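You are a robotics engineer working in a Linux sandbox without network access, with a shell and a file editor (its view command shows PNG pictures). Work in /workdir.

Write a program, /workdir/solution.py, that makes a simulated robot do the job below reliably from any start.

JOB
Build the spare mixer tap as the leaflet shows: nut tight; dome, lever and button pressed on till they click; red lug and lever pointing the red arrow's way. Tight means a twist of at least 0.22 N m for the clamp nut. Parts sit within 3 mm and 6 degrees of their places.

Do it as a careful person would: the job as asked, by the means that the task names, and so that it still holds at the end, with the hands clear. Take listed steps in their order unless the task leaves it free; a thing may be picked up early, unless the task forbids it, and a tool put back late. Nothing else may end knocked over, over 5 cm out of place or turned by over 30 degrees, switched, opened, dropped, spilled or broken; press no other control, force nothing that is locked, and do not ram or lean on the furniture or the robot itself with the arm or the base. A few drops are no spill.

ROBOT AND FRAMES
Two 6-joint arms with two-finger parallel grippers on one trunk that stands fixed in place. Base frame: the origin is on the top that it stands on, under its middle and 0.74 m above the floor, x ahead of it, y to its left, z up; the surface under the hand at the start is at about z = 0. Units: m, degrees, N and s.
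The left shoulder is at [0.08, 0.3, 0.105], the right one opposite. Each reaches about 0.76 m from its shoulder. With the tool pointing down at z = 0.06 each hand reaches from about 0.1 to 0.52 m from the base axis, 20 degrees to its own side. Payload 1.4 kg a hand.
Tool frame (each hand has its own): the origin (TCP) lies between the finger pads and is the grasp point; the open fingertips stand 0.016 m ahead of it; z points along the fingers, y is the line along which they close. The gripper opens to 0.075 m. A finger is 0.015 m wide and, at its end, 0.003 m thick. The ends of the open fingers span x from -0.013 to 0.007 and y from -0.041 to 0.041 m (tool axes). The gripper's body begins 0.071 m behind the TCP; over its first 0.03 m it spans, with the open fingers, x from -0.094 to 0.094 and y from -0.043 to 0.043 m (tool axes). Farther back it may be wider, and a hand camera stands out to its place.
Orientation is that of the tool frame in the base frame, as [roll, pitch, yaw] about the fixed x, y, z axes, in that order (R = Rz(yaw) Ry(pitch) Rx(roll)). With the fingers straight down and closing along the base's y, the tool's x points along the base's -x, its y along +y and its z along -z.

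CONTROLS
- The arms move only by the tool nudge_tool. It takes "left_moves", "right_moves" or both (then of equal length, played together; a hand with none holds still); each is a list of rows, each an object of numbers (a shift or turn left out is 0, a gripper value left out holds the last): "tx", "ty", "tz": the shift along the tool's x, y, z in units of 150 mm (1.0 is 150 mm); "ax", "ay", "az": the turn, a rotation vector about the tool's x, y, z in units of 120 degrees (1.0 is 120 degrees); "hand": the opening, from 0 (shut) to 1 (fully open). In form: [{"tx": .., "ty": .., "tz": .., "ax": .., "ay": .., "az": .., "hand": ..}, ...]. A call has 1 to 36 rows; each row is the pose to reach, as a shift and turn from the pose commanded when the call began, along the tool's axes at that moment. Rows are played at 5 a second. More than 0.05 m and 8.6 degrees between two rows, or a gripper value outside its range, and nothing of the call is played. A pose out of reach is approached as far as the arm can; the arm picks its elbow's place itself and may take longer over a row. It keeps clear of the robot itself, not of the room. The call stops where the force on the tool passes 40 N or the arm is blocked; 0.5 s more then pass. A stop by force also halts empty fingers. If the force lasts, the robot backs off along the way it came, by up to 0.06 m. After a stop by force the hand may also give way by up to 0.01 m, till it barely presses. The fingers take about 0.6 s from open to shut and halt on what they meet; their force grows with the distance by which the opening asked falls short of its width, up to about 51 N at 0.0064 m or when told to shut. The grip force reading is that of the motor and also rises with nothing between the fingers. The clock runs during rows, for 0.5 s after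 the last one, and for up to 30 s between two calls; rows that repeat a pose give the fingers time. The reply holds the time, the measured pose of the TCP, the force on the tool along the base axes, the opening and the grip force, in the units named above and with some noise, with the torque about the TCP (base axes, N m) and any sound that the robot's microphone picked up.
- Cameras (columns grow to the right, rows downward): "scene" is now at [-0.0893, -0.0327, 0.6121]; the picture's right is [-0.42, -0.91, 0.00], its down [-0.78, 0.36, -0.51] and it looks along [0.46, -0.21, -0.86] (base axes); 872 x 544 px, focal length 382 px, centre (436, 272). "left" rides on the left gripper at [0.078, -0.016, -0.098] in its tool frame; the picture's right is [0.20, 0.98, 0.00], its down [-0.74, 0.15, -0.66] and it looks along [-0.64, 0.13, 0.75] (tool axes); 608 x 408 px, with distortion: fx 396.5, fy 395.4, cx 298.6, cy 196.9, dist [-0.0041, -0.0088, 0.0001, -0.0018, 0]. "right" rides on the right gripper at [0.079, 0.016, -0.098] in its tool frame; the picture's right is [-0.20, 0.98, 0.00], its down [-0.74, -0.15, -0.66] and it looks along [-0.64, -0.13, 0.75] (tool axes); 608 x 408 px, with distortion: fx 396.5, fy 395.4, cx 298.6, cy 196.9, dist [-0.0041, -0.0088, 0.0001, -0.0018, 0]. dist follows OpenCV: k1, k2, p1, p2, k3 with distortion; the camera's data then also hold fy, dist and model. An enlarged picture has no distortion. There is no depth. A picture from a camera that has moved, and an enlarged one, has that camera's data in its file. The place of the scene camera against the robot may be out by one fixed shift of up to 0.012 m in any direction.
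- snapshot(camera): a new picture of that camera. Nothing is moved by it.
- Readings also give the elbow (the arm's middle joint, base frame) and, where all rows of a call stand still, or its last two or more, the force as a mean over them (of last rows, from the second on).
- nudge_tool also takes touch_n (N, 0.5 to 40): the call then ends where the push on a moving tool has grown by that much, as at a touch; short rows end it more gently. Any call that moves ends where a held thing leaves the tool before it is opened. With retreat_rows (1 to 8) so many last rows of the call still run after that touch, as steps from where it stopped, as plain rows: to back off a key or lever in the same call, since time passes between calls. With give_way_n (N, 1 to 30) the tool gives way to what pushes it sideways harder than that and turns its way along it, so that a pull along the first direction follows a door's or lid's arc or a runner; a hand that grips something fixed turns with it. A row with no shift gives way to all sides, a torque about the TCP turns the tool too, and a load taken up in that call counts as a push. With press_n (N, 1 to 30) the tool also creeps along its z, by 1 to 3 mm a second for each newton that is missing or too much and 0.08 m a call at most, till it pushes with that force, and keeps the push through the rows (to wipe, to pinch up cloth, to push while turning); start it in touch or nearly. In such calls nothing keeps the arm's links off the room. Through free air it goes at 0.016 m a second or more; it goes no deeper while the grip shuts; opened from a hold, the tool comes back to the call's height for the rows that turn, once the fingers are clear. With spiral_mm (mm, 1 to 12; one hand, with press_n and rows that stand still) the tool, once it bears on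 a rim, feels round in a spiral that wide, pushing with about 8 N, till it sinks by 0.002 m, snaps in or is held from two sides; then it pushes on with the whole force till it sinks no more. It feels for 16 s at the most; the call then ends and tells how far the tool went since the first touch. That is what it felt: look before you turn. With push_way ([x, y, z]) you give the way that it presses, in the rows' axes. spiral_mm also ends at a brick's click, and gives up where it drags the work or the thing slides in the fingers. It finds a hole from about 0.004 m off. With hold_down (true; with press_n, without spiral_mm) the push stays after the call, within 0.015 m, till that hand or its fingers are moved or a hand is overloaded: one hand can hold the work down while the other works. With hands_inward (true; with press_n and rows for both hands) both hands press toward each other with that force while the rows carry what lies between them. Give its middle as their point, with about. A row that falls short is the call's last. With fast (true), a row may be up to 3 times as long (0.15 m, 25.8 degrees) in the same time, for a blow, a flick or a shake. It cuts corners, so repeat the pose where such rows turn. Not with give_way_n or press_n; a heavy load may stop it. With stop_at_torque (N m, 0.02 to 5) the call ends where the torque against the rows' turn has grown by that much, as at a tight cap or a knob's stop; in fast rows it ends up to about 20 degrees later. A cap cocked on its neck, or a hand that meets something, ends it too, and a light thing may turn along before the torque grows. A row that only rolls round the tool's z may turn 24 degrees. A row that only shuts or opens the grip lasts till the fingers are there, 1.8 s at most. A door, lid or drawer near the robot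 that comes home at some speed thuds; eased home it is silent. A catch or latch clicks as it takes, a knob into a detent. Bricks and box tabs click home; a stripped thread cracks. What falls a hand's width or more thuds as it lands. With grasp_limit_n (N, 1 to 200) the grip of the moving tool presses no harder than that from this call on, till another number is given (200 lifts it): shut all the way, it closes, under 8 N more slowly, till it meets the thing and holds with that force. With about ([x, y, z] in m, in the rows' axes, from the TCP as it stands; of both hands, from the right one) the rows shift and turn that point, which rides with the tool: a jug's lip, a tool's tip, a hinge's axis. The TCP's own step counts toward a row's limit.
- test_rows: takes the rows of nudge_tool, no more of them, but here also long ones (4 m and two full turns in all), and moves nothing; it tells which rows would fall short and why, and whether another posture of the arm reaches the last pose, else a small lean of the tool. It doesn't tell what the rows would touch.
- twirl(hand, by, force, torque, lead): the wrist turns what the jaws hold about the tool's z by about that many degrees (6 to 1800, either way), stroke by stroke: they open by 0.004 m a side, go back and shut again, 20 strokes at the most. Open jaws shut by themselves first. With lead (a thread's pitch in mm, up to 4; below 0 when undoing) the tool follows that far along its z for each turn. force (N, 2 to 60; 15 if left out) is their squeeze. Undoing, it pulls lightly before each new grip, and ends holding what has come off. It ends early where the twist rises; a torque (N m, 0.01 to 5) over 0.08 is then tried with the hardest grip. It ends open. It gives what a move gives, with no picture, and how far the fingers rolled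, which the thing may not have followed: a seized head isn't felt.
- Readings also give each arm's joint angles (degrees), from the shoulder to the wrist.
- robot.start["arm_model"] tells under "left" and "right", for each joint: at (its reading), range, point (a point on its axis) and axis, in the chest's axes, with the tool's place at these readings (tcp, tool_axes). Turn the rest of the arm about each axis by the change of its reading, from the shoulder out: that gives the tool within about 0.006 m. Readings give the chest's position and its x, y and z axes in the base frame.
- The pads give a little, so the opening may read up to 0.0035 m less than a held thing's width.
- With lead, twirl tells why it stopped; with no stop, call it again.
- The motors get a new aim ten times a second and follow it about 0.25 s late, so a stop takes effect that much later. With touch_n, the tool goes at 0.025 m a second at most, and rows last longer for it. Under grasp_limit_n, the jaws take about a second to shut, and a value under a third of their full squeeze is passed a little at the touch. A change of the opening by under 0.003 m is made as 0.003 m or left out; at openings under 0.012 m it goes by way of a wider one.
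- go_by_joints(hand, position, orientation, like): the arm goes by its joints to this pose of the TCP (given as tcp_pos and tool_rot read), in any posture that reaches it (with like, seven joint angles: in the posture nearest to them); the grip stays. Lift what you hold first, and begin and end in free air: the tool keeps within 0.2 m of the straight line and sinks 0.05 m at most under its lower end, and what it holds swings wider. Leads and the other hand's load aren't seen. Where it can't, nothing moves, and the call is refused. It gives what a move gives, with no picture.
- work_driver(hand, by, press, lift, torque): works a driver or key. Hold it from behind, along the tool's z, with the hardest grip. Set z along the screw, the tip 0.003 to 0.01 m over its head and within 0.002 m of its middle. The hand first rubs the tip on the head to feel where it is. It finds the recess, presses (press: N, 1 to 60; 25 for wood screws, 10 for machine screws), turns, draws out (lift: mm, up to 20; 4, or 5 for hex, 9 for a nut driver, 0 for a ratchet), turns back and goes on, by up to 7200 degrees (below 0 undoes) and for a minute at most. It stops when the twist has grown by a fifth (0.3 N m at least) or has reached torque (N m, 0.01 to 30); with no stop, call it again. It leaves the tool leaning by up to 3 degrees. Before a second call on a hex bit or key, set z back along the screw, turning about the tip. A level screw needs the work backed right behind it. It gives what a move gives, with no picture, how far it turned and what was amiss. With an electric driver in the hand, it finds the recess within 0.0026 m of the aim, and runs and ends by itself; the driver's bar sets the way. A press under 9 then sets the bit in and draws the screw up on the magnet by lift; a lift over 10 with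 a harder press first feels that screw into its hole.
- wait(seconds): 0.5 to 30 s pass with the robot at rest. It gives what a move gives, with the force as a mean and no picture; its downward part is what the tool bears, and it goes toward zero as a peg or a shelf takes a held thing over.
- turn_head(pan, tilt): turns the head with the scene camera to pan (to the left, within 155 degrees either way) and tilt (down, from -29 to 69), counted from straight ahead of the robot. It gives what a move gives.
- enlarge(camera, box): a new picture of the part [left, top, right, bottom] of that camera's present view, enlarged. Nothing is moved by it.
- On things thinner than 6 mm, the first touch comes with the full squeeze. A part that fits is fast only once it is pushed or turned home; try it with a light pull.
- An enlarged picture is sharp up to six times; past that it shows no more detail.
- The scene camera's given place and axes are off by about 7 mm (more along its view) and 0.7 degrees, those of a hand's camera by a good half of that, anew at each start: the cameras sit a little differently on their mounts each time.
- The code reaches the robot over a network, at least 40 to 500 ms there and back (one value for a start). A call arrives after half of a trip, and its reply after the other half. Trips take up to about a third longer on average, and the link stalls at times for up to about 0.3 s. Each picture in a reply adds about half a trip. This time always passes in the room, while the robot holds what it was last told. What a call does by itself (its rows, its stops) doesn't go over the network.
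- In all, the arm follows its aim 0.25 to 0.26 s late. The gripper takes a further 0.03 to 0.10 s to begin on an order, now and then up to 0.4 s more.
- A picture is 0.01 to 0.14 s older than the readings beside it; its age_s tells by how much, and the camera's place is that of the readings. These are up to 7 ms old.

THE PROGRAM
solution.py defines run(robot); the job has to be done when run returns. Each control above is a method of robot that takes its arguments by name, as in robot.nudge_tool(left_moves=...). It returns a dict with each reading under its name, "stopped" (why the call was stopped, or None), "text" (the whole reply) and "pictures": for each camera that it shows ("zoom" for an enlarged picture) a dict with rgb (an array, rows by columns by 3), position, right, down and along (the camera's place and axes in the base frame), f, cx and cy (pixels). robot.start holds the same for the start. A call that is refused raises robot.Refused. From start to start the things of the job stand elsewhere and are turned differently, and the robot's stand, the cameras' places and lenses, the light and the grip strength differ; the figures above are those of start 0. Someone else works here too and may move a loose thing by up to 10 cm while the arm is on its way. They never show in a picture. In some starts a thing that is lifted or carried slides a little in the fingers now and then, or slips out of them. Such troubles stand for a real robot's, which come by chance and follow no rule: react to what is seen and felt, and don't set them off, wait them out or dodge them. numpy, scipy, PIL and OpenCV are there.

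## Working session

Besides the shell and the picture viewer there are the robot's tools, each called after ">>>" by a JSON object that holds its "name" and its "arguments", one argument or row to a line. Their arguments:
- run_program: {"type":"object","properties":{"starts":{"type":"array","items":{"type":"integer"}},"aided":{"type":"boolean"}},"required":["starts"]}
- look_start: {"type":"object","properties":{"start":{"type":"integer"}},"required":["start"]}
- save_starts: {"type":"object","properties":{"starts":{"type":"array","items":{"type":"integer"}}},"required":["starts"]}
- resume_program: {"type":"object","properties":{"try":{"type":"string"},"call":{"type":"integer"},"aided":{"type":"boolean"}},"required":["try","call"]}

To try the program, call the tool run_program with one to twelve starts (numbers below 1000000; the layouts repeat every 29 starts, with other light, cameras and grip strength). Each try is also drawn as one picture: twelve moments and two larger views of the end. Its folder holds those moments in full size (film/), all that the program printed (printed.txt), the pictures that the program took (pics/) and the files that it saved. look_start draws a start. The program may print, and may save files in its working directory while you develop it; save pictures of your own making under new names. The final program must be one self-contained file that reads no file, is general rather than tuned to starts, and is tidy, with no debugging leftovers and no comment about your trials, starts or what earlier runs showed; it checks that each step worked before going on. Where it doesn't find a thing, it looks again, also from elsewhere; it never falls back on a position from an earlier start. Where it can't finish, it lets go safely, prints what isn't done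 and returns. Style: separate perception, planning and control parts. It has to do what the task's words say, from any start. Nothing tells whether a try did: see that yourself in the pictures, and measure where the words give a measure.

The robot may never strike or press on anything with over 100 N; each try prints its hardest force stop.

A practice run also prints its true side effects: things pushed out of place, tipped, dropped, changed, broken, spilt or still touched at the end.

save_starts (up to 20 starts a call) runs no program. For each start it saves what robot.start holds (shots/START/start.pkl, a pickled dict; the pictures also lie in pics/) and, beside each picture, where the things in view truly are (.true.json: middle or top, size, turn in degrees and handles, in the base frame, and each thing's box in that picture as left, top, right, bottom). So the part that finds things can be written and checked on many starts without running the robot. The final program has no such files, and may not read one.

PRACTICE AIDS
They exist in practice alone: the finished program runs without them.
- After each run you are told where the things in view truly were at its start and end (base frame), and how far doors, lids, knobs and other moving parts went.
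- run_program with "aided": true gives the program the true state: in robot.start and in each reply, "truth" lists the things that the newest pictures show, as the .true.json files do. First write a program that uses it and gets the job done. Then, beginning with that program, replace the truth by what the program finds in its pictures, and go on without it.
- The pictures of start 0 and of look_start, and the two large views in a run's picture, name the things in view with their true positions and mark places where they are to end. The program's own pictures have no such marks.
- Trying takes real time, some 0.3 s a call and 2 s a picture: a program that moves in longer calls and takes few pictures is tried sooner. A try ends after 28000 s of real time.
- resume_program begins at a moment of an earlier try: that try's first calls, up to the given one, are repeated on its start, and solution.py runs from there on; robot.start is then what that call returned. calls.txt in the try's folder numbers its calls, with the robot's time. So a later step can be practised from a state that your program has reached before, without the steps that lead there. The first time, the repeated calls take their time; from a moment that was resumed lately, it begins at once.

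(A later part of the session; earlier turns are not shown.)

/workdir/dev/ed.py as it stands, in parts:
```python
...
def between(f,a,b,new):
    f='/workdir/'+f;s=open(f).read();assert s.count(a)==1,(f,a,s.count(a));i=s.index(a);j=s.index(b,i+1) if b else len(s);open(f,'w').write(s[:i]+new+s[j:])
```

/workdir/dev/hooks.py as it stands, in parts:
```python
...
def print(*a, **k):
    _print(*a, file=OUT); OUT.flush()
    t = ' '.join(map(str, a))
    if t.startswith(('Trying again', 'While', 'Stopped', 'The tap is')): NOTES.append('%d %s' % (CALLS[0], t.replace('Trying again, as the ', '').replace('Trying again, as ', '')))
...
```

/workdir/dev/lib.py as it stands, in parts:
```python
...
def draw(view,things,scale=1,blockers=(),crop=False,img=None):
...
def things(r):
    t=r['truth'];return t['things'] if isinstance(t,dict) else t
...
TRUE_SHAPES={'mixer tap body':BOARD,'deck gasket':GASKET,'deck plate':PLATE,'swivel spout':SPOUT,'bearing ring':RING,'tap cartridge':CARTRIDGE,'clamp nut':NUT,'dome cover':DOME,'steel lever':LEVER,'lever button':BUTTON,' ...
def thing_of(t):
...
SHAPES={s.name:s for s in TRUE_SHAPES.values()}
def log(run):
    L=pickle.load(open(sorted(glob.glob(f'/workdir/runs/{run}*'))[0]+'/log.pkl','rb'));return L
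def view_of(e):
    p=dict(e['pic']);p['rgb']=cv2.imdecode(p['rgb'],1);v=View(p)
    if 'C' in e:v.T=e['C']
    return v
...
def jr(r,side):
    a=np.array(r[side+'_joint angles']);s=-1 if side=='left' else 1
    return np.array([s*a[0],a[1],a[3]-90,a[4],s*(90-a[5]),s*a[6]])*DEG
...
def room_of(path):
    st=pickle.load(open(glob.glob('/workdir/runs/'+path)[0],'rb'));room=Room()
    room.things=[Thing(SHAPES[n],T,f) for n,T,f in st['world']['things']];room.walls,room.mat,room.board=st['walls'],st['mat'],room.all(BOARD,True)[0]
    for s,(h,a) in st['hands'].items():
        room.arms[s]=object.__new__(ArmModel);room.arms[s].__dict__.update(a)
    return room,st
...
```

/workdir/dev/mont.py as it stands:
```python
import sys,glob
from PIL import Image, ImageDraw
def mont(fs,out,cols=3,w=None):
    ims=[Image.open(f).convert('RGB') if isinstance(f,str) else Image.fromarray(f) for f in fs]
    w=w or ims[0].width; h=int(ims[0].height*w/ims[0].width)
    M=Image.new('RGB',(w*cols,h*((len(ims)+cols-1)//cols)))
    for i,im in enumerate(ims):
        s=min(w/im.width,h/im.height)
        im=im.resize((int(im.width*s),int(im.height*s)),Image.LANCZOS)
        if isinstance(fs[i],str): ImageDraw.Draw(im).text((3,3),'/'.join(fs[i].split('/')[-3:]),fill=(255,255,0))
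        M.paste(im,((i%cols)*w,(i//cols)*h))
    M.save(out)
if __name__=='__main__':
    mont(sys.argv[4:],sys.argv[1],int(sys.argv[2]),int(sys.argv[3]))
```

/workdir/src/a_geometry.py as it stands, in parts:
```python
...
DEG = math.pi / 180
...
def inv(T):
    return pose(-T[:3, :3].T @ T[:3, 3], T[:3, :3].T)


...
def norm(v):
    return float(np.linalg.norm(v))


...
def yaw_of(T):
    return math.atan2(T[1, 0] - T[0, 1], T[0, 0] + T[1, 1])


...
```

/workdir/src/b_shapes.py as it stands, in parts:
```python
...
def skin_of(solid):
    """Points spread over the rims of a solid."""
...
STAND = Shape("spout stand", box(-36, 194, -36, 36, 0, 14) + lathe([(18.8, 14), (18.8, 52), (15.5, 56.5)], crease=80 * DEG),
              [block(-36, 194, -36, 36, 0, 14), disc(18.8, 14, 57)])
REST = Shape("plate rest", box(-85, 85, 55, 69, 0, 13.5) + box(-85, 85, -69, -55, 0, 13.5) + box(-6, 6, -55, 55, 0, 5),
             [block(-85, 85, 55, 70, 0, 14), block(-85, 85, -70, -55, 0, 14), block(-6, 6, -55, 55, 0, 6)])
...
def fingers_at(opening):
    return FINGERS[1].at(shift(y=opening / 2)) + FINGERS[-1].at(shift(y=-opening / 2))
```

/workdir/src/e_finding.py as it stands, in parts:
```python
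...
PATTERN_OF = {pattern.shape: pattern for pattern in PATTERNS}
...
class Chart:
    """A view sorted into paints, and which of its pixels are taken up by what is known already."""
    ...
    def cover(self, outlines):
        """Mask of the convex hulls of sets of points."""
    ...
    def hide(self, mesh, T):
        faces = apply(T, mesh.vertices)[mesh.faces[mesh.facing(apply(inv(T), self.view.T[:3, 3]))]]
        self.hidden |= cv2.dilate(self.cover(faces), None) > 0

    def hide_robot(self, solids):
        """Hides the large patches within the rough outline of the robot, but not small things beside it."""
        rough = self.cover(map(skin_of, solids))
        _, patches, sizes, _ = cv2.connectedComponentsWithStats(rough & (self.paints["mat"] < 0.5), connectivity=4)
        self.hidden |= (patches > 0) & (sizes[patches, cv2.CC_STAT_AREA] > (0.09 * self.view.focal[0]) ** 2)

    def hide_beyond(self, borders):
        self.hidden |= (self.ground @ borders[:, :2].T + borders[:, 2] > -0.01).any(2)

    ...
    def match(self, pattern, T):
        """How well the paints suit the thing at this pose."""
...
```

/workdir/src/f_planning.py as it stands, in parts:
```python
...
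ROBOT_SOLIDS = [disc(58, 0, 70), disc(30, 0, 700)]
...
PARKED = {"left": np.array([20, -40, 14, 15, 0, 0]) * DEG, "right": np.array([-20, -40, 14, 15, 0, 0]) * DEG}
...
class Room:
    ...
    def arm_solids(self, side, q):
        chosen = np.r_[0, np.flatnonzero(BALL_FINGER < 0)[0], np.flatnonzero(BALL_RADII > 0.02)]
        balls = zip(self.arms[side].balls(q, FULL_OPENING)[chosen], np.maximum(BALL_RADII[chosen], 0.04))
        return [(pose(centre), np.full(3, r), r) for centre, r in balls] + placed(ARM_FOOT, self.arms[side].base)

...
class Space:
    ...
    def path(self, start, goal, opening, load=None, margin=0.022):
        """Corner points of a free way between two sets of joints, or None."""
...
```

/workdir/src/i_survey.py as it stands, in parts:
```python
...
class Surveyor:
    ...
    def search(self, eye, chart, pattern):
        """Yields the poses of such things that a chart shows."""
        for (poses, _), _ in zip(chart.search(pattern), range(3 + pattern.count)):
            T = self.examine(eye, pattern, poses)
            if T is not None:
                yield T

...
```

```bash
cd /workdir; sed -n 330,640p src/f_planning.py
```

```text
def pinch(heading, lean, lowest, level, behind=0.0):
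    """Tool pose whose fingers reach down to the height lowest and cross the part's axis at the height level,
    or as far behind it as given (millimetres)."""
    tip = lowest + 5.7 * abs(math.sin(lean))
    ahead = (level - tip) * math.tan(lean) - behind
    return turn_z(heading) @ shift(ahead * MM, 0, tip * MM) @ tool_axes(0, lean) @ pose(-FINGERTIP)


def lean_cost(lean):
    return ((lean - 12 * DEG) / (25 * DEG)) ** 2 * 0.7


class Grasps:
    """Tool poses in a part's frame, from rows of (pose, width in millimetres, cost, family, fit for fitting).

    Grasps of one family differ only by the part's own symmetry.
    """

    def __init__(self, shape, rows):
        T, width, cost, family, fits = (np.array(column) for column in zip(*rows))
        width, keep = width * MM, np.ones(len(T), bool)
        for opening, back, least in ((width + 0.002, 0, -0.0007), (opened(width), 0, 0.002),
                                     (opened(width), BACK_OFF / 2, 0.002), (opened(width), BACK_OFF, 0.002)):
            gaps = distance(shape.solids, hand_ball_centres(T @ shift(z=-back), opening), HAND_BALLS[:, 3])
            keep &= (gaps > np.where(BALL_FINGER != 0, least, 0.006)).all(1)
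        self.T, self.width, self.cost, self.fits = T[keep], width[keep], cost[keep], fits[keep]
        self.family = np.unique(family[keep], return_inverse=True)[1]
        self.first = np.unique(self.family, return_index=True)[1]


def round_grasps(width, depths, level, symmetric=True, fits=True):
    """Grasps from all sides that reach down to the first depth, or to the second at least where a far leaning hand
    would touch the mat."""
    rows = []
    for i, lean in enumerate(np.arange(-40, 56, 5) * DEG):
        heights = hand_ball_centres(pinch(0, lean, depths[0], level), 0.05)[:, 2] - HAND_BALLS[:, 3]
        rise = max(0.0, 3 - heights[~FINGERTIP_BALLS[:len(heights)]].min() / MM)
        if depths[0] + rise <= depths[1]:
            rows += [(pinch(heading, lean, depths[0] + rise, max(level, depths[0] + rise + 5)), width,
                      lean_cost(lean) + 0.3 * rise, 100 * i + (0 if symmetric else k), fits)
                     for k, heading in enumerate(HEADINGS)]
    return rows


def plate_grasps(width, depths):
    """Grasps across a long plate near its hole, from (lowest, cost) pairs."""
    choices = [(lean, behind, *depth) for lean in LEANS for behind in (-20, 0, 20, 35) for depth in depths]
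    return [(pinch(heading, lean, lowest, 6, behind), width, lean_cost(lean) + abs(behind) / 40 + cost, k, True)
            for k, (lean, behind, lowest, cost) in enumerate(choices) for heading in (90 * DEG, 270 * DEG)]


def cartridge_grasps():
    """The cartridge is fitted by its stem; round its body it can only be moved."""
    return round_grasps(28, (3, 20), 15, symmetric=False, fits=False) + [
        (pinch(k * 90 * DEG, lean, 35.5, 46), 7.0 if k % 2 else 10.2, lean_cost(lean) + 0.3 * (1 - k % 2),
         100 * i + 50 + k, True) for i, lean in enumerate(LEANS) for k in range(4)]


def spout_grasps():
    """Grasps round the pipe; away from the point of balance the spout may droop in the fingers."""
    rows = [(shift(x * MM, 0, z * MM) @ turn_y(-40 * DEG) @ turn_x(roll * DEG) @ tool_axes(flip, lean * DEG)
             @ shift(x=2 * MM), width, cost + (lean / 50) ** 2)
            for x, z, width, cost in ((97, 81, 26, 0), (78, 64.7, 24.7, 0.5), (60, 49.4, 23.6, 1.5))
            for flip in (0, math.pi) for roll in range(-90, 91, 15) for lean in range(-45, 46, 15)]
    return [row + (k, True) for k, row in enumerate(rows)]


class Step:
    """One picture of the leaflet. Heights (millimetres) are those of the part's origin: where it meets the
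    tap, where it has been led onto each narrow place, and where it comes to rest. A part that clicks on has
    a crown: the height of its top and the gap between the fingertips that press on it. A snug one has to be
    lined up from two sides."""

    def __init__(self, shape, grasps, squeeze, yaws, heights, rest=np.eye(4), crown=None, snug=False):
        self.shape, self.grasps, self.squeeze, self.snug = shape, Grasps(shape, grasps), squeeze, snug
        self.yaws, self.rest, self.crown = np.array(yaws), rest, crown
        self.entry, *self.stages, self.home = np.array(heights) * MM
        self.keyed = len(yaws) < 3

    def targets(self, board):
        return np.array([board @ shift(z=self.home) @ turn_z(yaw) for yaw in self.yaws])


def leaflet_steps():
    ring = round_grasps(48, (0, 2.5), 10.5)
    return [Step(GASKET, plate_grasps(56, ((-1.5, 0), (0, 1))), 20, (0, math.pi), (POST_TOP, 119, 100, 55, DECK)),
            Step(PLATE, plate_grasps(55, ((0, 0),)), 50, (0, math.pi), (POST_TOP, 119, 100, 56, 45)),
            Step(RING, ring, 16, HEADINGS, (POST_TOP, 119, 100, 62, 56)),
            Step(SPOUT, spout_grasps(), 60, HEADINGS, (POST_TOP, 119, 109, 99, 88, 77, 69, 64),
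                 rest=shift(z=12.3 * MM) @ turn_y(30 * DEG), snug=True),
            Step(RING, ring, 16, HEADINGS, (POST_TOP, 119, 105.2)),
            Step(CARTRIDGE, cartridge_grasps(), 30, (0,), (POST_TOP, 119, 109, 105), snug=True),
            Step(NUT, round_grasps(43, (3, 11), 14), 35, HEADINGS, (156.5, 131, 121)),
            Step(DOME, round_grasps(50, (2, 10), 13), 60, HEADINGS, (156.5, 138, 126, 114.5), crown=(25.7, 26)),
            Step(LEVER, round_grasps(36, (2, 12), 13, symmetric=False), 60, (0,), (156.5, 149, 141), crown=(22, 16),
                 snug=True),
            Step(BUTTON, round_grasps(17, (0, 2.5), 9), 60, HEADINGS, (168.5, 164), crown=(10.5, 0), snug=True)]


def taking_costs(space, T, lift, grasps, chosen):
    """Cost of taking (or setting down) a thing at pose T with each chosen grasp."""
    at, width = T @ grasps.T[chosen], grasps.width[chosen]
    return space.posture_cost([(at, opened(width)), (at @ shift(z=-BACK_OFF / 2), opened(width)),
                               (at @ shift(z=-BACK_OFF), opened(width)), (raised(at, lift), width)])


def fitting_costs(space, step, board, grips, widths, least=3.5 * DEG):
    """Cost of fitting a part held by each grip (tool in the part's frame), for each of the step's yaws."""
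    targets, rise = step.targets(board), step.entry + HOVER - step.home
    gap = np.minimum(space.load_gap(targets, step.shape, space.loose),
                     space.load_gap(raised(targets, rise), step.shape, space.loose))
    at, width = targets[None] @ grips[:, None], widths[:, None]
    low = raised(at, dip(at, step.home + 0.001))
    cost = space.posture_cost([(low, opened(width)), (raised(at, rise), width), (raised(at, rise / 2), width),
                               (low @ shift(z=-BACK_OFF), opened(width))], least)
    cost += np.where(gap > 0.004, 2 * np.clip(1 - gap / 0.04, 0, 1) ** 2, np.inf)
    if step.shape is SPOUT:
        alive = np.isfinite(cost)
        gap = space.sight_gap(space.arm.joints(raised(at[alive], rise)), apply(board, (0, 0, step.entry + 0.03)))
        cost[alive] += np.where(gap > 0.015, 2 * np.clip(1 - gap / 0.05, 0, 1), np.inf)
        cost += 0.4 * np.abs(wrap(step.yaws))
    return cost


def family_costs(space, step, board):
    """Cost of fitting the part with a grasp of each family."""
    grasps = step.grasps
    costs, first = np.full(len(grasps.first), np.inf), grasps.first[grasps.fits[grasps.first]]
    costs[grasps.family[first]] = fitting_costs(space, step, board, grasps.T[first], grasps.width[first]).min(1)
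    return costs


def free_spots(room, thing, rest, yaws):
    """Poses on the mat at which the thing could be set down, and how cramped each is."""
    spots = np.array([shift(x, y) @ turn_z(yaw) @ rest for x in np.arange(0.12, 0.55, 0.035)
                      for y in np.arange(-0.65, 0.65, 0.035) for yaw in yaws])
    skins = carried(spots, thing.shape.skin)
    gap = distance(room.solids([thing]) + room.arm_feet(), skins).min(1)
    on_mat = (skins[:, :, :2] @ room.mat[:, :2].T + room.mat[:, 2] < -0.03).all((1, 2))
    keep = (gap > 0.012) & on_mat
    return spots[keep], 2 * (1 - gap[keep] / FAR) ** 2


class Carry:
    """Which arm takes a part with which grasp, and the spot at which it is set down if it can't go home at once."""

    def __init__(self, cost, side, grasp, spot=None):
        self.cost, self.side, self.grasp, self.spot = cost, side, grasp, spot


def plan_carry(room, thing, step, fines):
    """The cheapest way home for a part, at once or by way of the mat; fines add to the cost of each arm's grasps."""
    grasps, spaces, takes, fits, plans = step.grasps, {}, {}, {}, []
    for side in room.arms:
        spaces[side] = space = room.space(side, [thing])
        takes[side] = grasps.cost + fines[side] + taking_costs(space, thing.T, room.lift(thing), grasps, slice(None))
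        fits[side] = family_costs(space, step, room.board.T)
        total = takes[side] + fits[side][grasps.family]
        plans.append(Carry(total.min(), side, int(total.argmin())))
    if min(plan.cost for plan in plans) > 5.5 + min(fit.min() for fit in fits.values()):
        plans += plan_relays(room, thing, step, spaces, takes, fits)
    return min(plans, key=lambda plan: plan.cost)


def plan_relays(room, thing, step, spaces, takes, fits):
    """Carries to spots on the mat from which the part can be taken anew and fitted."""
    grasps = step.grasps
    spots, cramped = free_spots(room, thing, step.rest, HEADINGS[::3] if step.keyed or step.shape is SPOUT else [0])
    depth = np.minimum(0, (hand_ball_centres(step.rest @ grasps.T, opened(grasps.width))[..., 2] - HAND_BALLS[:, 3]).min(1))
    legs = []
    for setting_down in (True, False):
        options = {}
        for side, space in spaces.items():
            if setting_down:
                by_family = np.full(len(grasps.first), np.inf)
                np.minimum.at(by_family, grasps.family, takes[side])
            else:
                by_family = fits[side] + grasps.cost[grasps.first]
            cost = np.where(depth < -0.0012, np.inf, by_family[grasps.family])
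            usable = np.flatnonzero(cost < cost.min() + 3) if np.isfinite(cost.min()) else []
            if len(usable):
                chosen = usable[::math.ceil(len(usable) / 47)]
                at = spots[:, None] @ grasps.T[chosen]
                reach = space.posture_cost([(at, None), (raised(at, 0.03), None)])
                options[side] = chosen, cost[chosen], (reach + cost[chosen]).min(1)
        if not options:
            return []
        legs.append(options)
    hopes = cramped + sum(np.min([hope for _, _, hope in options.values()], axis=0) for options in legs)
    hopes += np.linalg.norm(spots[:, :2, 3] - thing.T[:2, 3], axis=1)
    plans = []
    for k in np.argsort(hopes)[:min(150, np.isfinite(hopes).sum())]:
        if plans and min(plan.cost for plan in plans) < hopes[k] + 3.0:
            break
        best = []
        for options in legs:
            costs = [(cost + taking_costs(spaces[side], spots[k], 0.025, grasps, chosen), side, chosen)
                     for side, (chosen, cost, _) in options.items()]
            best.append(min((c.min(), side, chosen[c.argmin()]) for c, side, chosen in costs))
        (down, side, grasp), (up, _, _) = best
        kin = np.flatnonzero(grasps.family == grasps.family[grasp])
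        taken = kin[takes[side][kin].argmin()]
        plans.append(Carry(down + up + cramped[k] + 2.0, side, int(taken),
                           spots[k] @ grasps.T[grasp] @ inv(grasps.T[taken])))
    return plans


def plan_put_down(room, space, thing, step, grip, width):
    """A pose on the mat at which the thing can be set down as it is held: the way it rests, if that can be."""
    hanging = pose(rotation=(tool_axes(0, 15 * DEG) @ inv(grip))[:3, :3])
    for rest in (step.rest, raised(hanging, -apply(hanging, thing.shape.skin)[:, 2].min())):
        spots, cost = free_spots(room, thing, rest, HEADINGS[::3])
        cost += 8 * np.abs(np.linalg.norm(spots[:, :2, 3] - space.arm.base[:2, 3], axis=1) - 0.3) \
            + 3 * np.abs(spots[:, 1, 3]) + space.posture_cost([(spots @ grip, None)])
        best = np.argsort(cost)[:400]
        at = raised(spots[best] @ grip, dip(rest @ grip, 0.002))
        cost = cost[best] + space.posture_cost([(at, opened(width)), (raised(at, 0.025), width),
                                                (at @ shift(z=-BACK_OFF), opened(width))])
        if np.isfinite(cost).any():
            return spots[best[cost.argmin()]]
    raise Trouble(f"there is no place for the {thing.shape.name}")


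def leading_run(cost, q):
    """For each row of poses along an arc: how many of them, from the first on, can be passed without a jump."""
    smooth = np.nan_to_num(np.abs(np.diff(q, axis=1, prepend=q[:, :1])).max(-1), nan=9.0) < 25 * DEG
    return np.cumprod(np.isfinite(cost) & smooth, axis=1).sum(1)


def plan_stroke(space, T, grasps):
    """For the nut at pose T: the grasp at which the best clockwise stroke begins, and that stroke's angle."""
    at = T @ grasps.T
    cost = space.posture_cost([(at, opened(grasps.width)), (raised(at, -0.005), opened(grasps.width))], 4 * DEG)
    ends = cost + space.posture_cost([(at @ shift(z=-BACK_OFF), opened(grasps.width))])
    start = np.arange(len(at))
    arcs = start[:, None] - start[:, None] % len(HEADINGS) + (start[:, None] - np.arange(19)) % len(HEADINGS)
    count = leading_run(ends[arcs], space.arm.joints(at)[arcs])
    merit = np.where(np.arange(19) < count[:, None], np.arange(19) - 2 * np.maximum.accumulate(cost[arcs], axis=1), -99)
    grasp, steps = np.unravel_index(np.argmax(merit - grasps.cost[:, None]), merit.shape)
    return int(grasp), steps * 10 * DEG


def swivel_arcs(room, spout, yaw):
    """The spout's poses along each free way round from where it points to that yaw, the shorter first."""
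    now = yaw_of(inv(room.board.T) @ spout.T)
    short = wrap(yaw - now)
    solids = room.solids(fitted=False) + [solid for side in room.arms for solid in room.arm_solids(side, PARKED[side])]
    for angle in (short, short - math.copysign(2 * math.pi, short)):
        arc = np.array([room.board.T @ shift(z=spout.T[2, 3]) @ turn_z(now + a)
                        for a in np.linspace(0, angle, 2 + int(abs(angle) / (8 * DEG)))])
        gaps = distance(solids, carried(arc, SPOUT.skin)).min(1)
        if gaps.min() >= min(0.012, gaps[0] - 0.002, gaps[-1] - 0.002):
            yield arc


def plan_swivel(space, arc, grips, widths, costs):
    """The grip that takes the spout farthest along an arc: (merit, grip, number of the arc's poses passed)."""
    at, width = arc[None] @ grips[:, None], widths[:, None]
    cost = space.posture_cost([(at, opened(width))], 3 * DEG)
    count = leading_run(cost, space.arm.joints(at))
    ends = np.full(cost.shape, np.inf)
    alive = np.arange(len(arc)) < count[:, None]
    ends[alive] = space.posture_cost([(at[alive] @ shift(z=-BACK_OFF), np.broadcast_to(opened(width), cost.shape)[alive])])
    merit = np.arange(len(arc)) + 4 * (np.arange(len(arc)) == len(arc) - 1) \
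        - np.maximum.accumulate(cost, axis=1) - ends - ends[:, :1] - costs[:, None]
    merit[:, 0] = -np.inf
    grip, last = np.unravel_index(np.argmax(merit), merit.shape)
    return merit[grip, last], int(grip), int(last) + 1


def hindrance(room, spout, yaw, steps):
    """How much harder than usual these steps are while the spout points along that yaw."""
    before, total = spout.T, 0.0
    spout.T = room.board.T @ shift(z=before[2, 3]) @ turn_z(yaw)
    for step in steps:
        grasps, spaces = step.grasps, [room.space(side) for side in room.arms]
        costs = [min((family_costs(space, step, room.board.T) + grasps.cost[grasps.first]).min() for space in spaces)]
        if step.shape is NUT:
            span = max(plan_stroke(space, room.board.T @ shift(z=step.home), grasps)[1] for space in spaces)
            costs[0] += 2 * max(0, 100 * DEG / (span + 1e-6) - 1)
        for thing in room.all(step.shape):
            costs.append(min((taking_costs(room.space(side, [thing]), thing.T, room.lift(thing), grasps, slice(None))
                              + grasps.cost).min() for side in room.arms))
        total += np.clip(np.array(costs) - 2.0, 0, 20).sum()
    spout.T = before
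    return total


def best_spout_yaw(room, spout, steps):
    """Where the spout should point during these steps: the arrow's way, unless it is in the hands' way there."""
    best = hindrance(room, spout, 0.0, steps), 0.0
    for yaw in np.array([30, -30, 60, -60, 90, -90, 120, -120]) * DEG:
        trouble = 3.0 + 0.5 * abs(yaw)
        if trouble < best[0] and next(swivel_arcs(room, spout, yaw), None) is not None:
            best = min(best, (trouble + hindrance(room, spout, yaw, steps), yaw))
    return best[1]


def plan_press(space, T, step):
    """Cost and tool pose for pressing a part at pose T down with the fingertips on its top."""
    height, gap = step.crown
    poses = T @ np.array([pinch(heading, lean, height, height) for lean in LEANS for heading in HEADINGS])
    cost = space.posture_cost([(raised(poses, 0.003), gap * MM), (raised(poses, 0.025), gap * MM)])
    strained = (lambda q: q + strain(q, np.r_[-PRESS_FORCES[-1] * UP, 0, 0, 0]))(space.arm.joints(poses))
    cost += np.where(joint_margin(strained) > 0, 0, 6) + np.repeat((LEANS / (25 * DEG)) ** 2, len(HEADINGS))
    return cost.min(), poses[cost.argmin()]
```

```bash
cd /workdir; cat src/c_vision.py; sed -n 1,60p src/e_locating.py
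```

```text
# ======================================================================================
# PERCEPTION: pictures, and fitting the outline of a known shape to their edges
# ======================================================================================

class View:
    """A picture with its lens; T is the camera's pose in the base frame as far as it is known, and fingers are
    the (mesh, pose in the camera's frame) of those that stand before a hand's camera."""

    def __init__(self, picture):
        self.rgb = np.ascontiguousarray(picture["rgb"][:, :, :3]).astype(np.uint8)
        self.height, self.width = self.rgb.shape[:2]
        self.focal = np.array([picture["f"], picture.get("fy", picture["f"])], float)
        self.centre = np.array([picture["cx"], picture["cy"]], float) - 0.5
        self.dist = np.array(picture.get("dist", np.zeros(5)), float)
        u, _, vt = np.linalg.svd(np.array([picture["right"], picture["down"], picture["along"]], float).T)
        self.T = self.told = pose(picture["position"], u @ vt)
        self.fingers, self._slopes = [], None

    def pixels(self, points):
        """Pixels of points given in the camera's frame."""
        xy = points[..., :2] / np.maximum(points[..., 2:], 1e-3)
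        if self.dist.any():
            k1, k2, p1, p2, k3 = self.dist
            x, y = xy[..., 0], xy[..., 1]
            r2 = np.minimum(x * x + y * y, 1.5)
            gain = 1 + r2 * (k1 + r2 * (k2 + r2 * k3))
            xy = np.stack([x * gain + 2 * p1 * x * y + p2 * (r2 + 2 * x * x),
                           y * gain + 2 * p2 * x * y + p1 * (r2 + 2 * y * y)], -1)
        return xy * self.focal + self.centre

    def project(self, points):
        return self.pixels(apply(inv(self.T), points))

    def inside(self, uv, border=3):
        return ((uv >= border) & (uv <= (self.width - 1 - border, self.height - 1 - border))).all(-1)

    def on_plane(self, uv, height):
        """Base-frame points at that height which show at these pixels."""
        xy = (np.asarray(uv, float) - self.centre) / self.focal
        rays = np.concatenate([xy, np.ones_like(xy[..., :1])], -1) @ self.T[:3, :3].T
        return self.T[:3, 3] + rays * (height - self.T[2, 3]) / np.minimum(rays[..., 2:], -1e-3)

    def slopes(self):
        """Colour gradients along x and y, and the size of the grain in them."""
        if self._slopes is None:
            smooth = cv2.GaussianBlur(np.sqrt(self.rgb.astype(np.float32) + 12) * 20, (0, 0), 0.9)
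            gx, gy = (cv2.Scharr(smooth, -1, dx, 1 - dx, scale=1 / 32) for dx in (1, 0))
            grain = max(0.25, float(np.median(np.linalg.norm(gx[::5, ::5], axis=2))))
            self._slopes = gx, gy, grain
        return self._slopes

    def edges_across(self, uv, normals, reach):
        """For each point the offsets and strengths (0 to 1) of the edges along its normal."""
        gx, gy, grain = self.slopes()
        steps = np.arange(-reach - 1, reach + 2, dtype=np.float32)
        where = (uv[:, None] + normals[:, None] * steps[:, None]).astype(np.float32)
        sx, sy = (cv2.remap(g, where, None, cv2.INTER_LINEAR) for g in (gx, gy))
        nx, ny = normals[:, 0, None, None], normals[:, 1, None, None]
        across = np.linalg.norm(sx * nx + sy * ny, axis=2)
        along = np.linalg.norm(sx * ny - sy * nx, axis=2)[:, 1:-1]
        before, here, after = across[:, :-2], across[:, 1:-1], across[:, 2:]
        peak = (here >= before) & (here > after)
        offsets = steps[1:-1] + np.where(peak, 0.5 * (before - after) / np.minimum(before - 2 * here + after, -1e-6), 0)
        clear = np.maximum(here - 1.5 * along - grain, 0)
        return offsets, peak * clear / (clear + 4 * grain)


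class Trace:
    """Points on the visible outline of a mesh at pose T (camera frame), evenly spaced in the picture."""

    def __init__(self, view, mesh, T, blockers=(), count=260):
        eye = inv(T)[:3, 3]
        pairs = mesh.outline(eye)
        ends = apply(T, mesh.vertices[pairs])
        ahead = (ends[:, :, 2] > 0.02).any(1)
        pairs, ends = pairs[ahead], ends[ahead]
        depth = np.maximum(ends[:, :, 2].mean(1), 0.05)
        span = np.linalg.norm(np.cross(ends[:, 1] - ends[:, 0], unit(ends.mean(1))), axis=1) / depth * view.focal[0]
        total = np.r_[0, np.cumsum(span)]
        spacing = min(max(total[-1] / (1.6 * count), 1.5), 9.0)
        marks = np.arange(spacing / 2, total[-1], spacing)
        k = np.searchsorted(total, marks) - 1
        self.pairs, self.share = pairs[k], ((marks - total[k]) / span[k])[:, None]
        points = apply(T, self.points(mesh))
        keep = view.inside(view.pixels(points)) & (points[:, 2] > 0.02)
        for other, where in ((mesh, T), *blockers):
            back = inv(where)
            if keep.any():
                keep[keep] = ~other.hides(back[:3, 3], apply(back, points[keep]))
        self.pairs, self.share, points = self.pairs[keep], self.share[keep], points[keep]
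        self.uv = view.pixels(points)
        run = unit(mesh.vertices[self.pairs[:, 1]] - mesh.vertices[self.pairs[:, 0]]) @ T[:3, :3].T
        tangents = unit(view.pixels(points + 1e-4 * run) - self.uv)
        self.normals = np.c_[-tangents[:, 1], tangents[:, 0]]
        self.spacing = spacing

    def points(self, mesh):
        return mesh.vertices[self.pairs[:, 0]] * (1 - self.share) + mesh.vertices[self.pairs[:, 1]] * self.share


class Fit:
    """Adjusts parameters until the outlines of meshes lie on the edges in pictures.

    scene(x) gives (view, mesh, pose in the camera's frame) for each thing to be matched; spread is how far
    each parameter is expected to lie from zero; blockers are (mesh, pose) that only hide things, by view if
    there are several.
    """

    def __init__(self, scene, spread, blockers=(), start=None):
        self.scene, self.spread, self.blockers = scene, np.array(spread, float), blockers
        self.x = np.zeros(len(spread)) if start is None else np.array(start, float)
        self.information = np.diag(self.spread ** -2)
        self.support, self.supports, self.count = 0.0, [], 0

    def _linearise(self):
        things = self.scene(self.x)
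        traces = [Trace(view, mesh, T, self.blockers[view] if isinstance(self.blockers, dict) else self.blockers)
                  for view, mesh, T in things]
        columns = []
        for step in np.eye(len(self.x)) * 1e-5:
            columns.append(np.vstack([view.pixels(apply(T, trace.points(mesh))) - trace.uv
                                      for (view, mesh, T), trace in zip(self.scene(self.x + step), traces)]) / 1e-5)
        return things, traces, np.stack(columns, -1)

    def slide(self, reach):
        """Finds the shift in the (one) picture that best lays the outlines on its edges, and takes it up."""
        things, traces, motion = self._linearise()
        if len(motion) < 12:
            return self
        gx, gy, grain = things[0][0].slopes()
        scale = max(1, int(reach / 22))
        size = np.sqrt((gx ** 2 + gy ** 2).sum(2))
        weight = 1 / (size + 5 * grain) ** 2
        field = np.dstack([((gx ** 2 - gy ** 2).sum(2)) * weight, 2 * (gx * gy).sum(2) * weight])
        field = cv2.GaussianBlur(field, (0, 0), 0.8 + 0.7 * scale)[::scale, ::scale]
        r = int(reach / scale) + 1
        field = np.pad(field, ((r, r + 1), (r, r + 1), (0, 0)))
        uv = np.round(np.vstack([t.uv for t in traces]) / scale).astype(int)
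        nx, ny = np.vstack([t.normals for t in traces]).T
        score = np.zeros((2 * r + 1, 2 * r + 1), np.float32)
        for (u, v), way in zip(uv, np.c_[nx * nx - ny * ny, 2 * nx * ny].astype(np.float32)):
            score += field[v:v + 2 * r + 1, u:u + 2 * r + 1] @ way
        rows, cols = np.mgrid[-r:r + 1, -r:r + 1]
        best = np.unravel_index(np.argmax(score * (1 - 0.15 * (rows ** 2 + cols ** 2) / r ** 2)), score.shape)
        J = motion.reshape(-1, len(self.x))
        wanted = np.tile([cols[best] * scale, rows[best] * scale], len(uv))
        self.x += np.linalg.solve(J.T @ J / len(J) + np.diag(self.spread ** -2), J.T @ wanted / len(J))
        return self

    def settle(self, reach=6.0, finest=0.7):
        """Draws the outlines onto the nearest edges, first loosely and then tightly."""
        prior = np.diag(self.spread ** -2)
        width = reach / 2
        while True:
            things, traces, motion = self._linearise()
            if len(motion) < 12:
                self.support, self.supports, self.count = 0.0, [0.0] * len(things), 0
                return self
            J = np.einsum("nk,nkp->np", np.vstack([t.normals for t in traces]), motion)
            found = [view.edges_across(t.uv, t.normals, int(3 * width + 2)) for (view, _, _), t in zip(things, traces)
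                     if len(t.uv)]
            offsets, strength = (np.vstack(f) for f in zip(*found))
            step = np.zeros(len(self.x))
            for sigma in np.maximum(width * np.array([1, 1, 0.85, 0.7, 0.6, 0.5]), finest):
                miss = offsets - (J @ step)[:, None]
                odds = strength * np.exp(-0.5 * (miss / sigma) ** 2)
                trust = odds / (odds.sum(1, keepdims=True) + 0.12)
                weight = trust.sum(1) / (sigma ** 2 * 12)
                self.information = J.T @ (J * weight[:, None]) + prior
                pull = J.T @ ((trust * miss).sum(1) / (sigma ** 2 * 12)) - prior @ (self.x + step)
                step += np.linalg.solve(self.information, pull)
            self.x += step
            if width <= 1.5 * finest:
                break
            width *= 0.55
        miss = np.abs(offsets - (J @ step)[:, None])
        hit = ((miss < 1.8 * finest) & (strength > 0.2)).any(1)
        parts = np.split(hit, np.cumsum([len(t.uv) for t in traces])[:-1])
        self.support, self.count = float(hit.mean()), int(hit.sum())
        self.supports = [float(p.mean()) if len(p) else 0.0 for p in parts]
        self.traces, self.hits = traces, parts
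        return self


# ======================================================================================
# PERCEPTION: exact poses of the fingers, the tap and the parts in a hand camera's view
# ======================================================================================

POST_MARK = shift(z=0.08)


def best_of(fits):
    return max(fits, key=lambda fit: fit.count * fit.support)


def find_mount(told, views):
    """Pose of a hand's camera in its tool frame, from (view, opening) pairs that show the fingers."""
    fingers = [(view, fingers_at(opening)) for view, opening in views]

    def scene(count):
        return lambda x: [(view, mesh, inv(moved(told, x))) for view, mesh in fingers[:count]]

    spread = [0.004] * 3 + [0.006] * 3
    rough = best_of(Fit(scene(1), spread, start=[0, 0, depth, 0, 0, 0]).slide(24).settle(12)
                    for depth in (-0.004, 0, 0.004))
    fine = Fit(scene(len(fingers)), spread, start=rough.x).settle(8)
    return moved(told, fine.x) if fine.support > 0.3 else told


def sight_board(view, board, blockers, rough):
    """The board's pose in the camera's frame and the fit, where the camera's own pose is in doubt."""
    guess = inv(view.T) @ board.T

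    def scene(x):
        return [(view, BOARD.mesh, twist(x) @ guess)]

    spread = [0.008] * 3 + [0.04] * 3
    fit = best_of(Fit(scene, spread, blockers, start=[0, 0, 0, 0, 0, roll]).slide(95 if rough else 30).settle(10)
                  for roll in ((-0.08, -0.04, 0, 0.04, 0.08) if rough else (-0.02, 0.02)))
    return twist(fit.x) @ guess, fit


def locate(view, mesh, T, spread, blockers, reach, turns_=(0,)):
    """Pose of a thing that lies within about reach of T, and the fit; turns_ are yaws to start from."""
    back = inv(view.T)
    pixels = reach * view.focal[0] / norm(T[:3, 3] - view.T[:3, 3])

    def scene(x):
        return [(view, mesh, back @ moved(T, x))]

    fit = best_of(Fit(scene, spread, blockers, start=[0, 0, 0, 0, 0, yaw]).slide(pixels).settle(max(6, pixels / 4))
                  for yaw in turns_)
    return moved(T, fit.x), fit


def surroundings(T, shape, reach):
    """Points that span the part of a thing near its axis, and some room round it."""
    near = shape.skin[np.linalg.norm(shape.skin[:, :2], axis=1) < 0.075]
    return (apply(T, near)[:, None] + np.vstack([np.eye(3), -np.eye(3)]) * reach).reshape(-1, 3)


class Sight:
```

```bash
cd /workdir/dev; ls ../runs/020_start55/state*; cat > hs1.py <<'EOF'
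from lib import *
def chart_of(e,room):
    v=view_of(e);side=e['side']
    if side!='scene': v.fingers=[(fingers_at(e['opening']),inv(e['mount']))]
    ch=Chart(v)
    qs={s:jr(e['r'],s) if s+'_joint angles' in e['r'] else PARKED[s] for s in ('left','right')}
    if side!='scene': qs={s:PARKED[s] for s in qs}; qs[side]=e['q']
    else: qs=e['qs']
    h0=ch.hidden.copy()
    ch.hide_robot(ROBOT_SOLIDS+[x for s in qs for x in room.arm_solids(s,qs[s])]);h1=ch.hidden.copy()
    ch.hide_beyond(room.mat)
    if side!='scene': ch.hide(fingers_at(e['opening']),e['C']@inv(e['mount']))
    for n,T,f in e['world']['things']:
        if SHAPES[n] not in (STAND,REST): ch.hide(SHAPES[n].mesh,T)
    return ch
def paint(ch):
    cols=dict(mat=(0,160,0),light=(230,230,230),dark=(110,110,110),wood=(170,110,40),brass=(255,220,0),red=(255,0,0),blue=(0,0,255))
    im=sum(ch.paints[k][...,None]*np.array(c) for k,c in cols.items())
    im[ch.hidden]=im[ch.hidden]*.3+np.array([90,0,90])
    return im.astype(np.uint8)
if __name__=='__main__':
    run=sys.argv[1];name=sys.argv[2];ns=list(map(int,sys.argv[3].split(',')))
    room,st=room_of(run+'/state_*gasket.pkl');L=log(run);ims=[]
    for n in ns:
        e=next(x for x in L if x['n']==n);ch=chart_of(e,room)
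        tr=[thing_of(t) for t in things(e['r']) if t['name'] in TRUE_SHAPES and TRUE_SHAPES[t['name']].name==name]
        print(n,e['side'],'cam',ch.view.T[:3,3]*1e3,[(t.T[:3,3]*1e3,round(yaw_of(t.T)/DEG),round(ch.match(PATTERN_OF[t.shape],t.T),2)) for t in tr])
        for (poses,sc),_ in zip(ch.search(PATTERN_OF[SHAPES[name]]),range(4)):print('    cand',poses[0][:3,3]*1e3,round(yaw_of(poses[0])/DEG),round(float(sc),2))
        im=ch.view.rgb.copy()
        for t in tr: im=draw(ch.view,[(t.shape.mesh,inv(ch.view.T)@t.T)],img=im)
        ims+=[im,paint(ch)]
    mont(ims,'/tmp/m.png',4,456)
EOF
python hs1.py 020_start55 lever 90,149,154,168,562,101
```

```text
../runs/020_start55/state_188_gasket.pkl
../runs/020_start55/state_214_deck_plate.pkl
../runs/020_start55/state_243_bearing_ring.pkl
../runs/020_start55/state_271_spout.pkl
../runs/020_start55/state_309_bearing_ring.pkl
../runs/020_start55/state_348_cartridge.pkl
../runs/020_start55/state_417_clamp_nut.pkl
../runs/020_start55/state_443_tighten.pkl
../runs/020_start55/state_491_dome.pkl
../runs/020_start55/state_524_lever.pkl
90 right cam [ 200.5042 -180.2328  224.5604] [(array([ 114.9737, -407.1261,    0.    ]), -2, np.float32(0.43))]
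    cand [ 162.5208 -427.6866    0.    ] 120 0.62
149 right cam [ 230.11   -255.2814  151.9353] [(array([ 114.9737, -407.1261,    0.    ]), -2, np.float32(0.44))]
154 right cam [   9.2594 -354.4041  227.791 ] [(array([ 114.9737, -407.1261,    0.    ]), -2, np.float32(0.3))]
168 right cam [ 208.2142 -172.9592  193.4615] [(array([ 114.9737, -407.1261,    0.    ]), -2, np.float32(0.44))]
    cand [ 509.707 -492.707    0.   ] 135 0.65
    cand [ 549.1883 -481.4812    0.    ] 165 0.64
562 right cam [ 248.1715 -212.1399  147.438 ] [(array([ 114.9737, -407.1261,    0.    ]), -2, np.float32(0.44))]
101 left cam [154.3228 189.0458 263.4888] [(array([ 114.9737, -407.1261,    0.    ]), -2, np.float32(0.44))]
```

View /tmp/m.png

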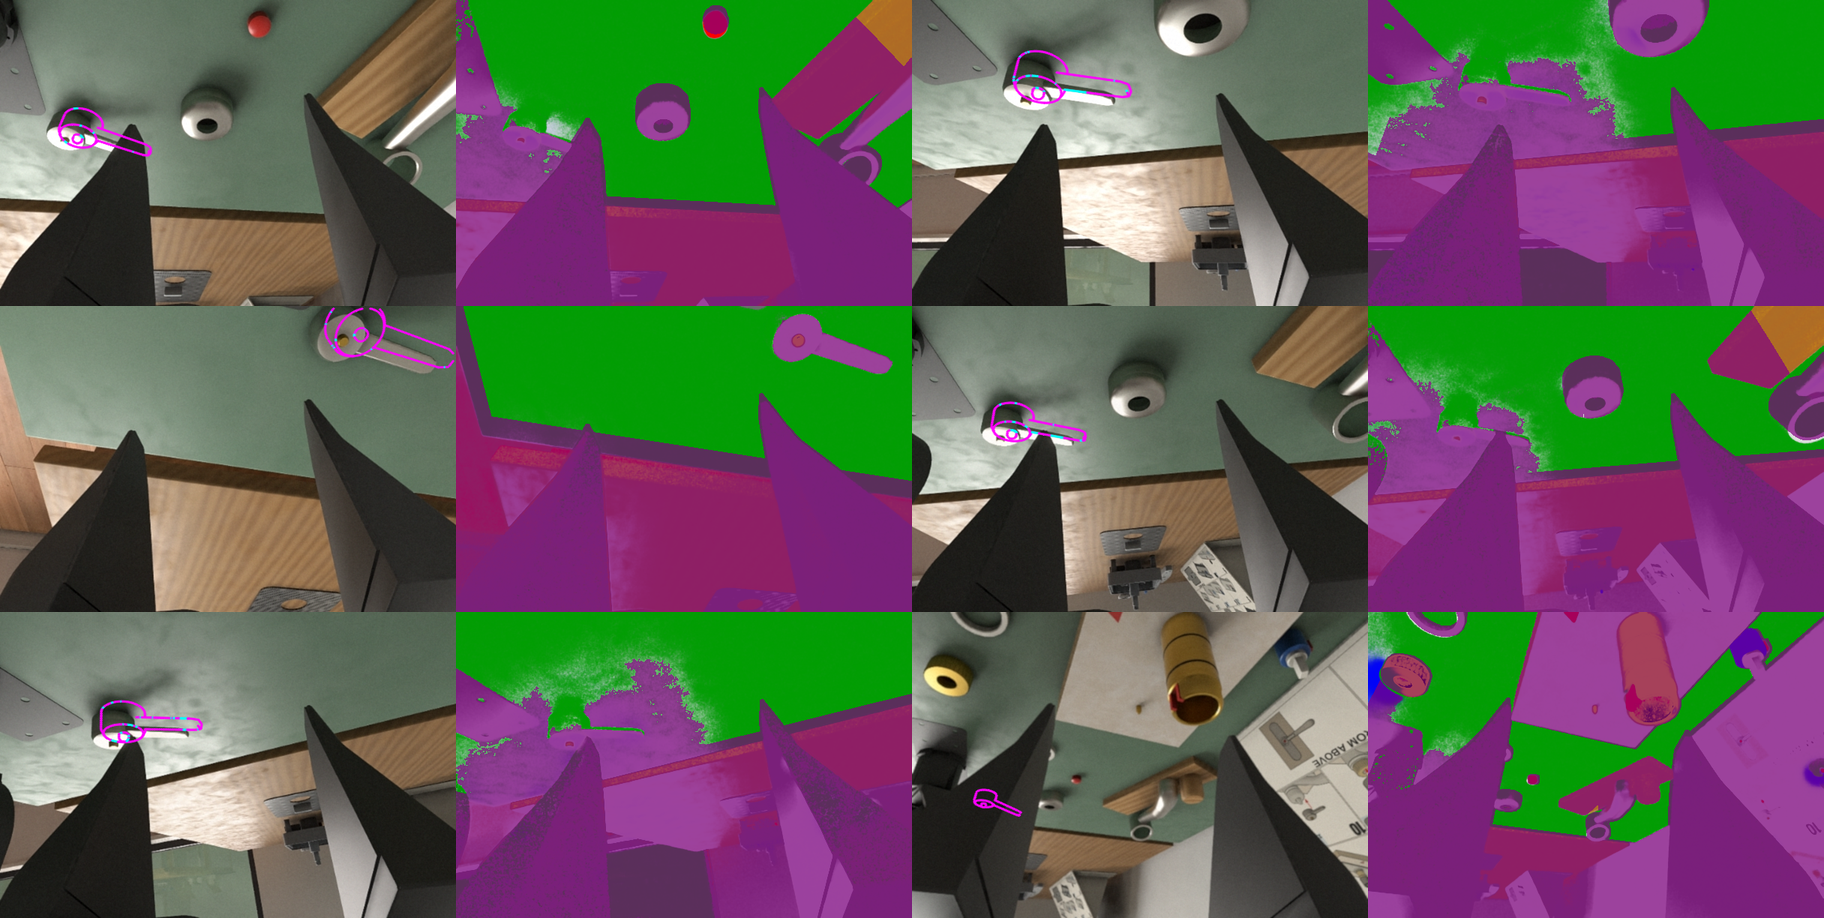

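```bash
cd /workdir; python - <<'EOF'
import sys; sys.path.insert(0,'dev')
from ed import *
between('src/e_finding.py','    def hide_robot(self, solids):','    def hide_beyond(','''    def hide_robot(self, solids):
        """Hides the large patches within the rough outline of the robot, but not small things beside it."""
        eye = self.view.T[:3, 3]
        rough = self.cover(skin_of(solid) for solid in solids if norm(solid[0][:3, 3] - eye) > 0.15)
        patches = cv2.connectedComponents(rough & (self.paints["mat"] < 0.5), connectivity=4)[1]
        pixel_areas = (((self.ground - eye[:2]) ** 2).sum(2) + eye[2] ** 2) / self.view.focal[0] ** 2
        self.hidden |= (patches > 0) & (np.bincount(patches.ravel(), pixel_areas.ravel())[patches] > 0.067 ** 2)

''')
EOF
cat dev/ed.py; sed -n '/def hide_robot/,/def shows/p' src/e_finding.py; cd dev; python hs1.py 020_start55 lever 90,149,154,168,562,101; cp /tmp/m.png /tmp/m1.png;  python hs1.py 020_start29 'bearing ring' 197,219,235
```

```text
def sub(f,a,b):
    f='/workdir/'+f;s=open(f).read();assert s.count(a)==1,(f,a,s.count(a));open(f,'w').write(s.replace(a,b))
def between(f,a,b,new):
    f='/workdir/'+f;s=open(f).read();assert s.count(a)==1,(f,a,s.count(a));i=s.index(a);j=s.index(b,i+1) if b else len(s);open(f,'w').write(s[:i]+new+s[j:])
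    def hide_robot(self, solids):
        """Hides the large patches within the rough outline of the robot, but not small things beside it."""
        eye = self.view.T[:3, 3]
        rough = self.cover(skin_of(solid) for solid in solids if norm(solid[0][:3, 3] - eye) > 0.15)
        patches = cv2.connectedComponents(rough & (self.paints["mat"] < 0.5), connectivity=4)[1]
        pixel_areas = (((self.ground - eye[:2]) ** 2).sum(2) + eye[2] ** 2) / self.view.focal[0] ** 2
        self.hidden |= (patches > 0) & (np.bincount(patches.ravel(), pixel_areas.ravel())[patches] > 0.067 ** 2)

    def hide_beyond(self, borders):
        self.hidden |= (self.ground @ borders[:, :2].T + borders[:, 2] > -0.01).any(2)

    def shows(self, points):
90 right cam [ 200.5042 -180.2328  224.5604] [(array([ 114.9737, -407.1261,    0.    ]), -2, np.float32(0.52))]
    cand [ 107.4792 -433.6866    0.    ] 60 0.74
    cand [ 120.4812 -417.8117    0.    ] -105 0.68
    cand [  65.3134 -433.5208    0.    ] 30 0.67
    cand [ 135.293 -406.293    0.   ] -45 0.64
149 right cam [ 230.11   -255.2814  151.9353] [(array([ 114.9737, -407.1261,    0.    ]), -2, np.float32(0.53))]
    cand [  68.4792 -370.6866    0.    ] 60 0.81
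    cand [  85.0415 -373.        0.    ] 180 0.79
    cand [  86.4792 -354.3134    0.    ] -60 0.76
    cand [ 153.1883 -402.5188    0.    ] -165 0.75
154 right cam [   9.2594 -354.4041  227.791 ] [(array([ 114.9737, -407.1261,    0.    ]), -2, np.float32(0.38))]
    cand [ 103.9585 -418.        0.    ] 0 0.95
    cand [ 123.6866 -424.5208    0.    ] 150 0.73
    cand [ 140.8117 -427.4812    0.    ] 15 0.72
    cand [ 107.4792 -412.6866    0.    ] 60 0.65
168 right cam [ 208.2142 -172.9592  193.4615] [(array([ 114.9737, -407.1261,    0.    ]), -2, np.float32(0.52))]
    cand [ 143.5188 -393.8117    0.    ] -75 0.8
    cand [ 159.     -470.0415    0.    ] 90 0.76
    cand [ 119.4792 -415.6866    0.    ] 60 0.75
    cand [ 102.293 -438.707    0.   ] 45 0.7
562 right cam [ 248.1715 -212.1399  147.438 ] [(array([ 114.9737, -407.1261,    0.    ]), -2, np.float32(0.5))]
    cand [ 199.0415 -385.        0.    ] 180 0.77
    cand [ 159.1883 -406.4812    0.    ] 165 0.73
    cand [  77.3134 -415.5208    0.    ] 30 0.71
    cand [ 201.     -401.0415    0.    ] 90 0.69
101 left cam [154.3228 189.0458 263.4888] [(array([ 114.9737, -407.1261,    0.    ]), -2, np.float32(0.44))]
    cand [  20.5188 -229.1883    0.    ] 75 0.67
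    cand [  33.     -152.9585    0.    ] -90 0.65
    cand [  33.4812 -210.8117    0.    ] -105 0.63
    cand [ 618.5208 -427.6866    0.    ] 120 0.62
197 right cam [ 281.4085 -315.6671  153.8507] [(array([ 134., -377.,    0.]), -100, np.float32(0.88)), (array([ 319., -182.,   56.]), -13, 0.44)]
    cand [ 132. -376.    0.] 0 0.96
219 right cam [ 285.3465 -265.4776  158.3347] [(array([ 134., -377.,    0.]), -100, np.float32(0.77)), (array([ 319., -182.,   56.]), -13, 0.44)]
    cand [ 132. -376.    0.] 0 0.97
235 right cam [ 245.6461 -245.9482  219.401 ] [(array([ 134., -377.,    0.]), -100, np.float32(0.86)), (array([ 319., -182.,   56.]), -13, 0.44)]
    cand [ 132. -373.    0.] 0 0.91
```

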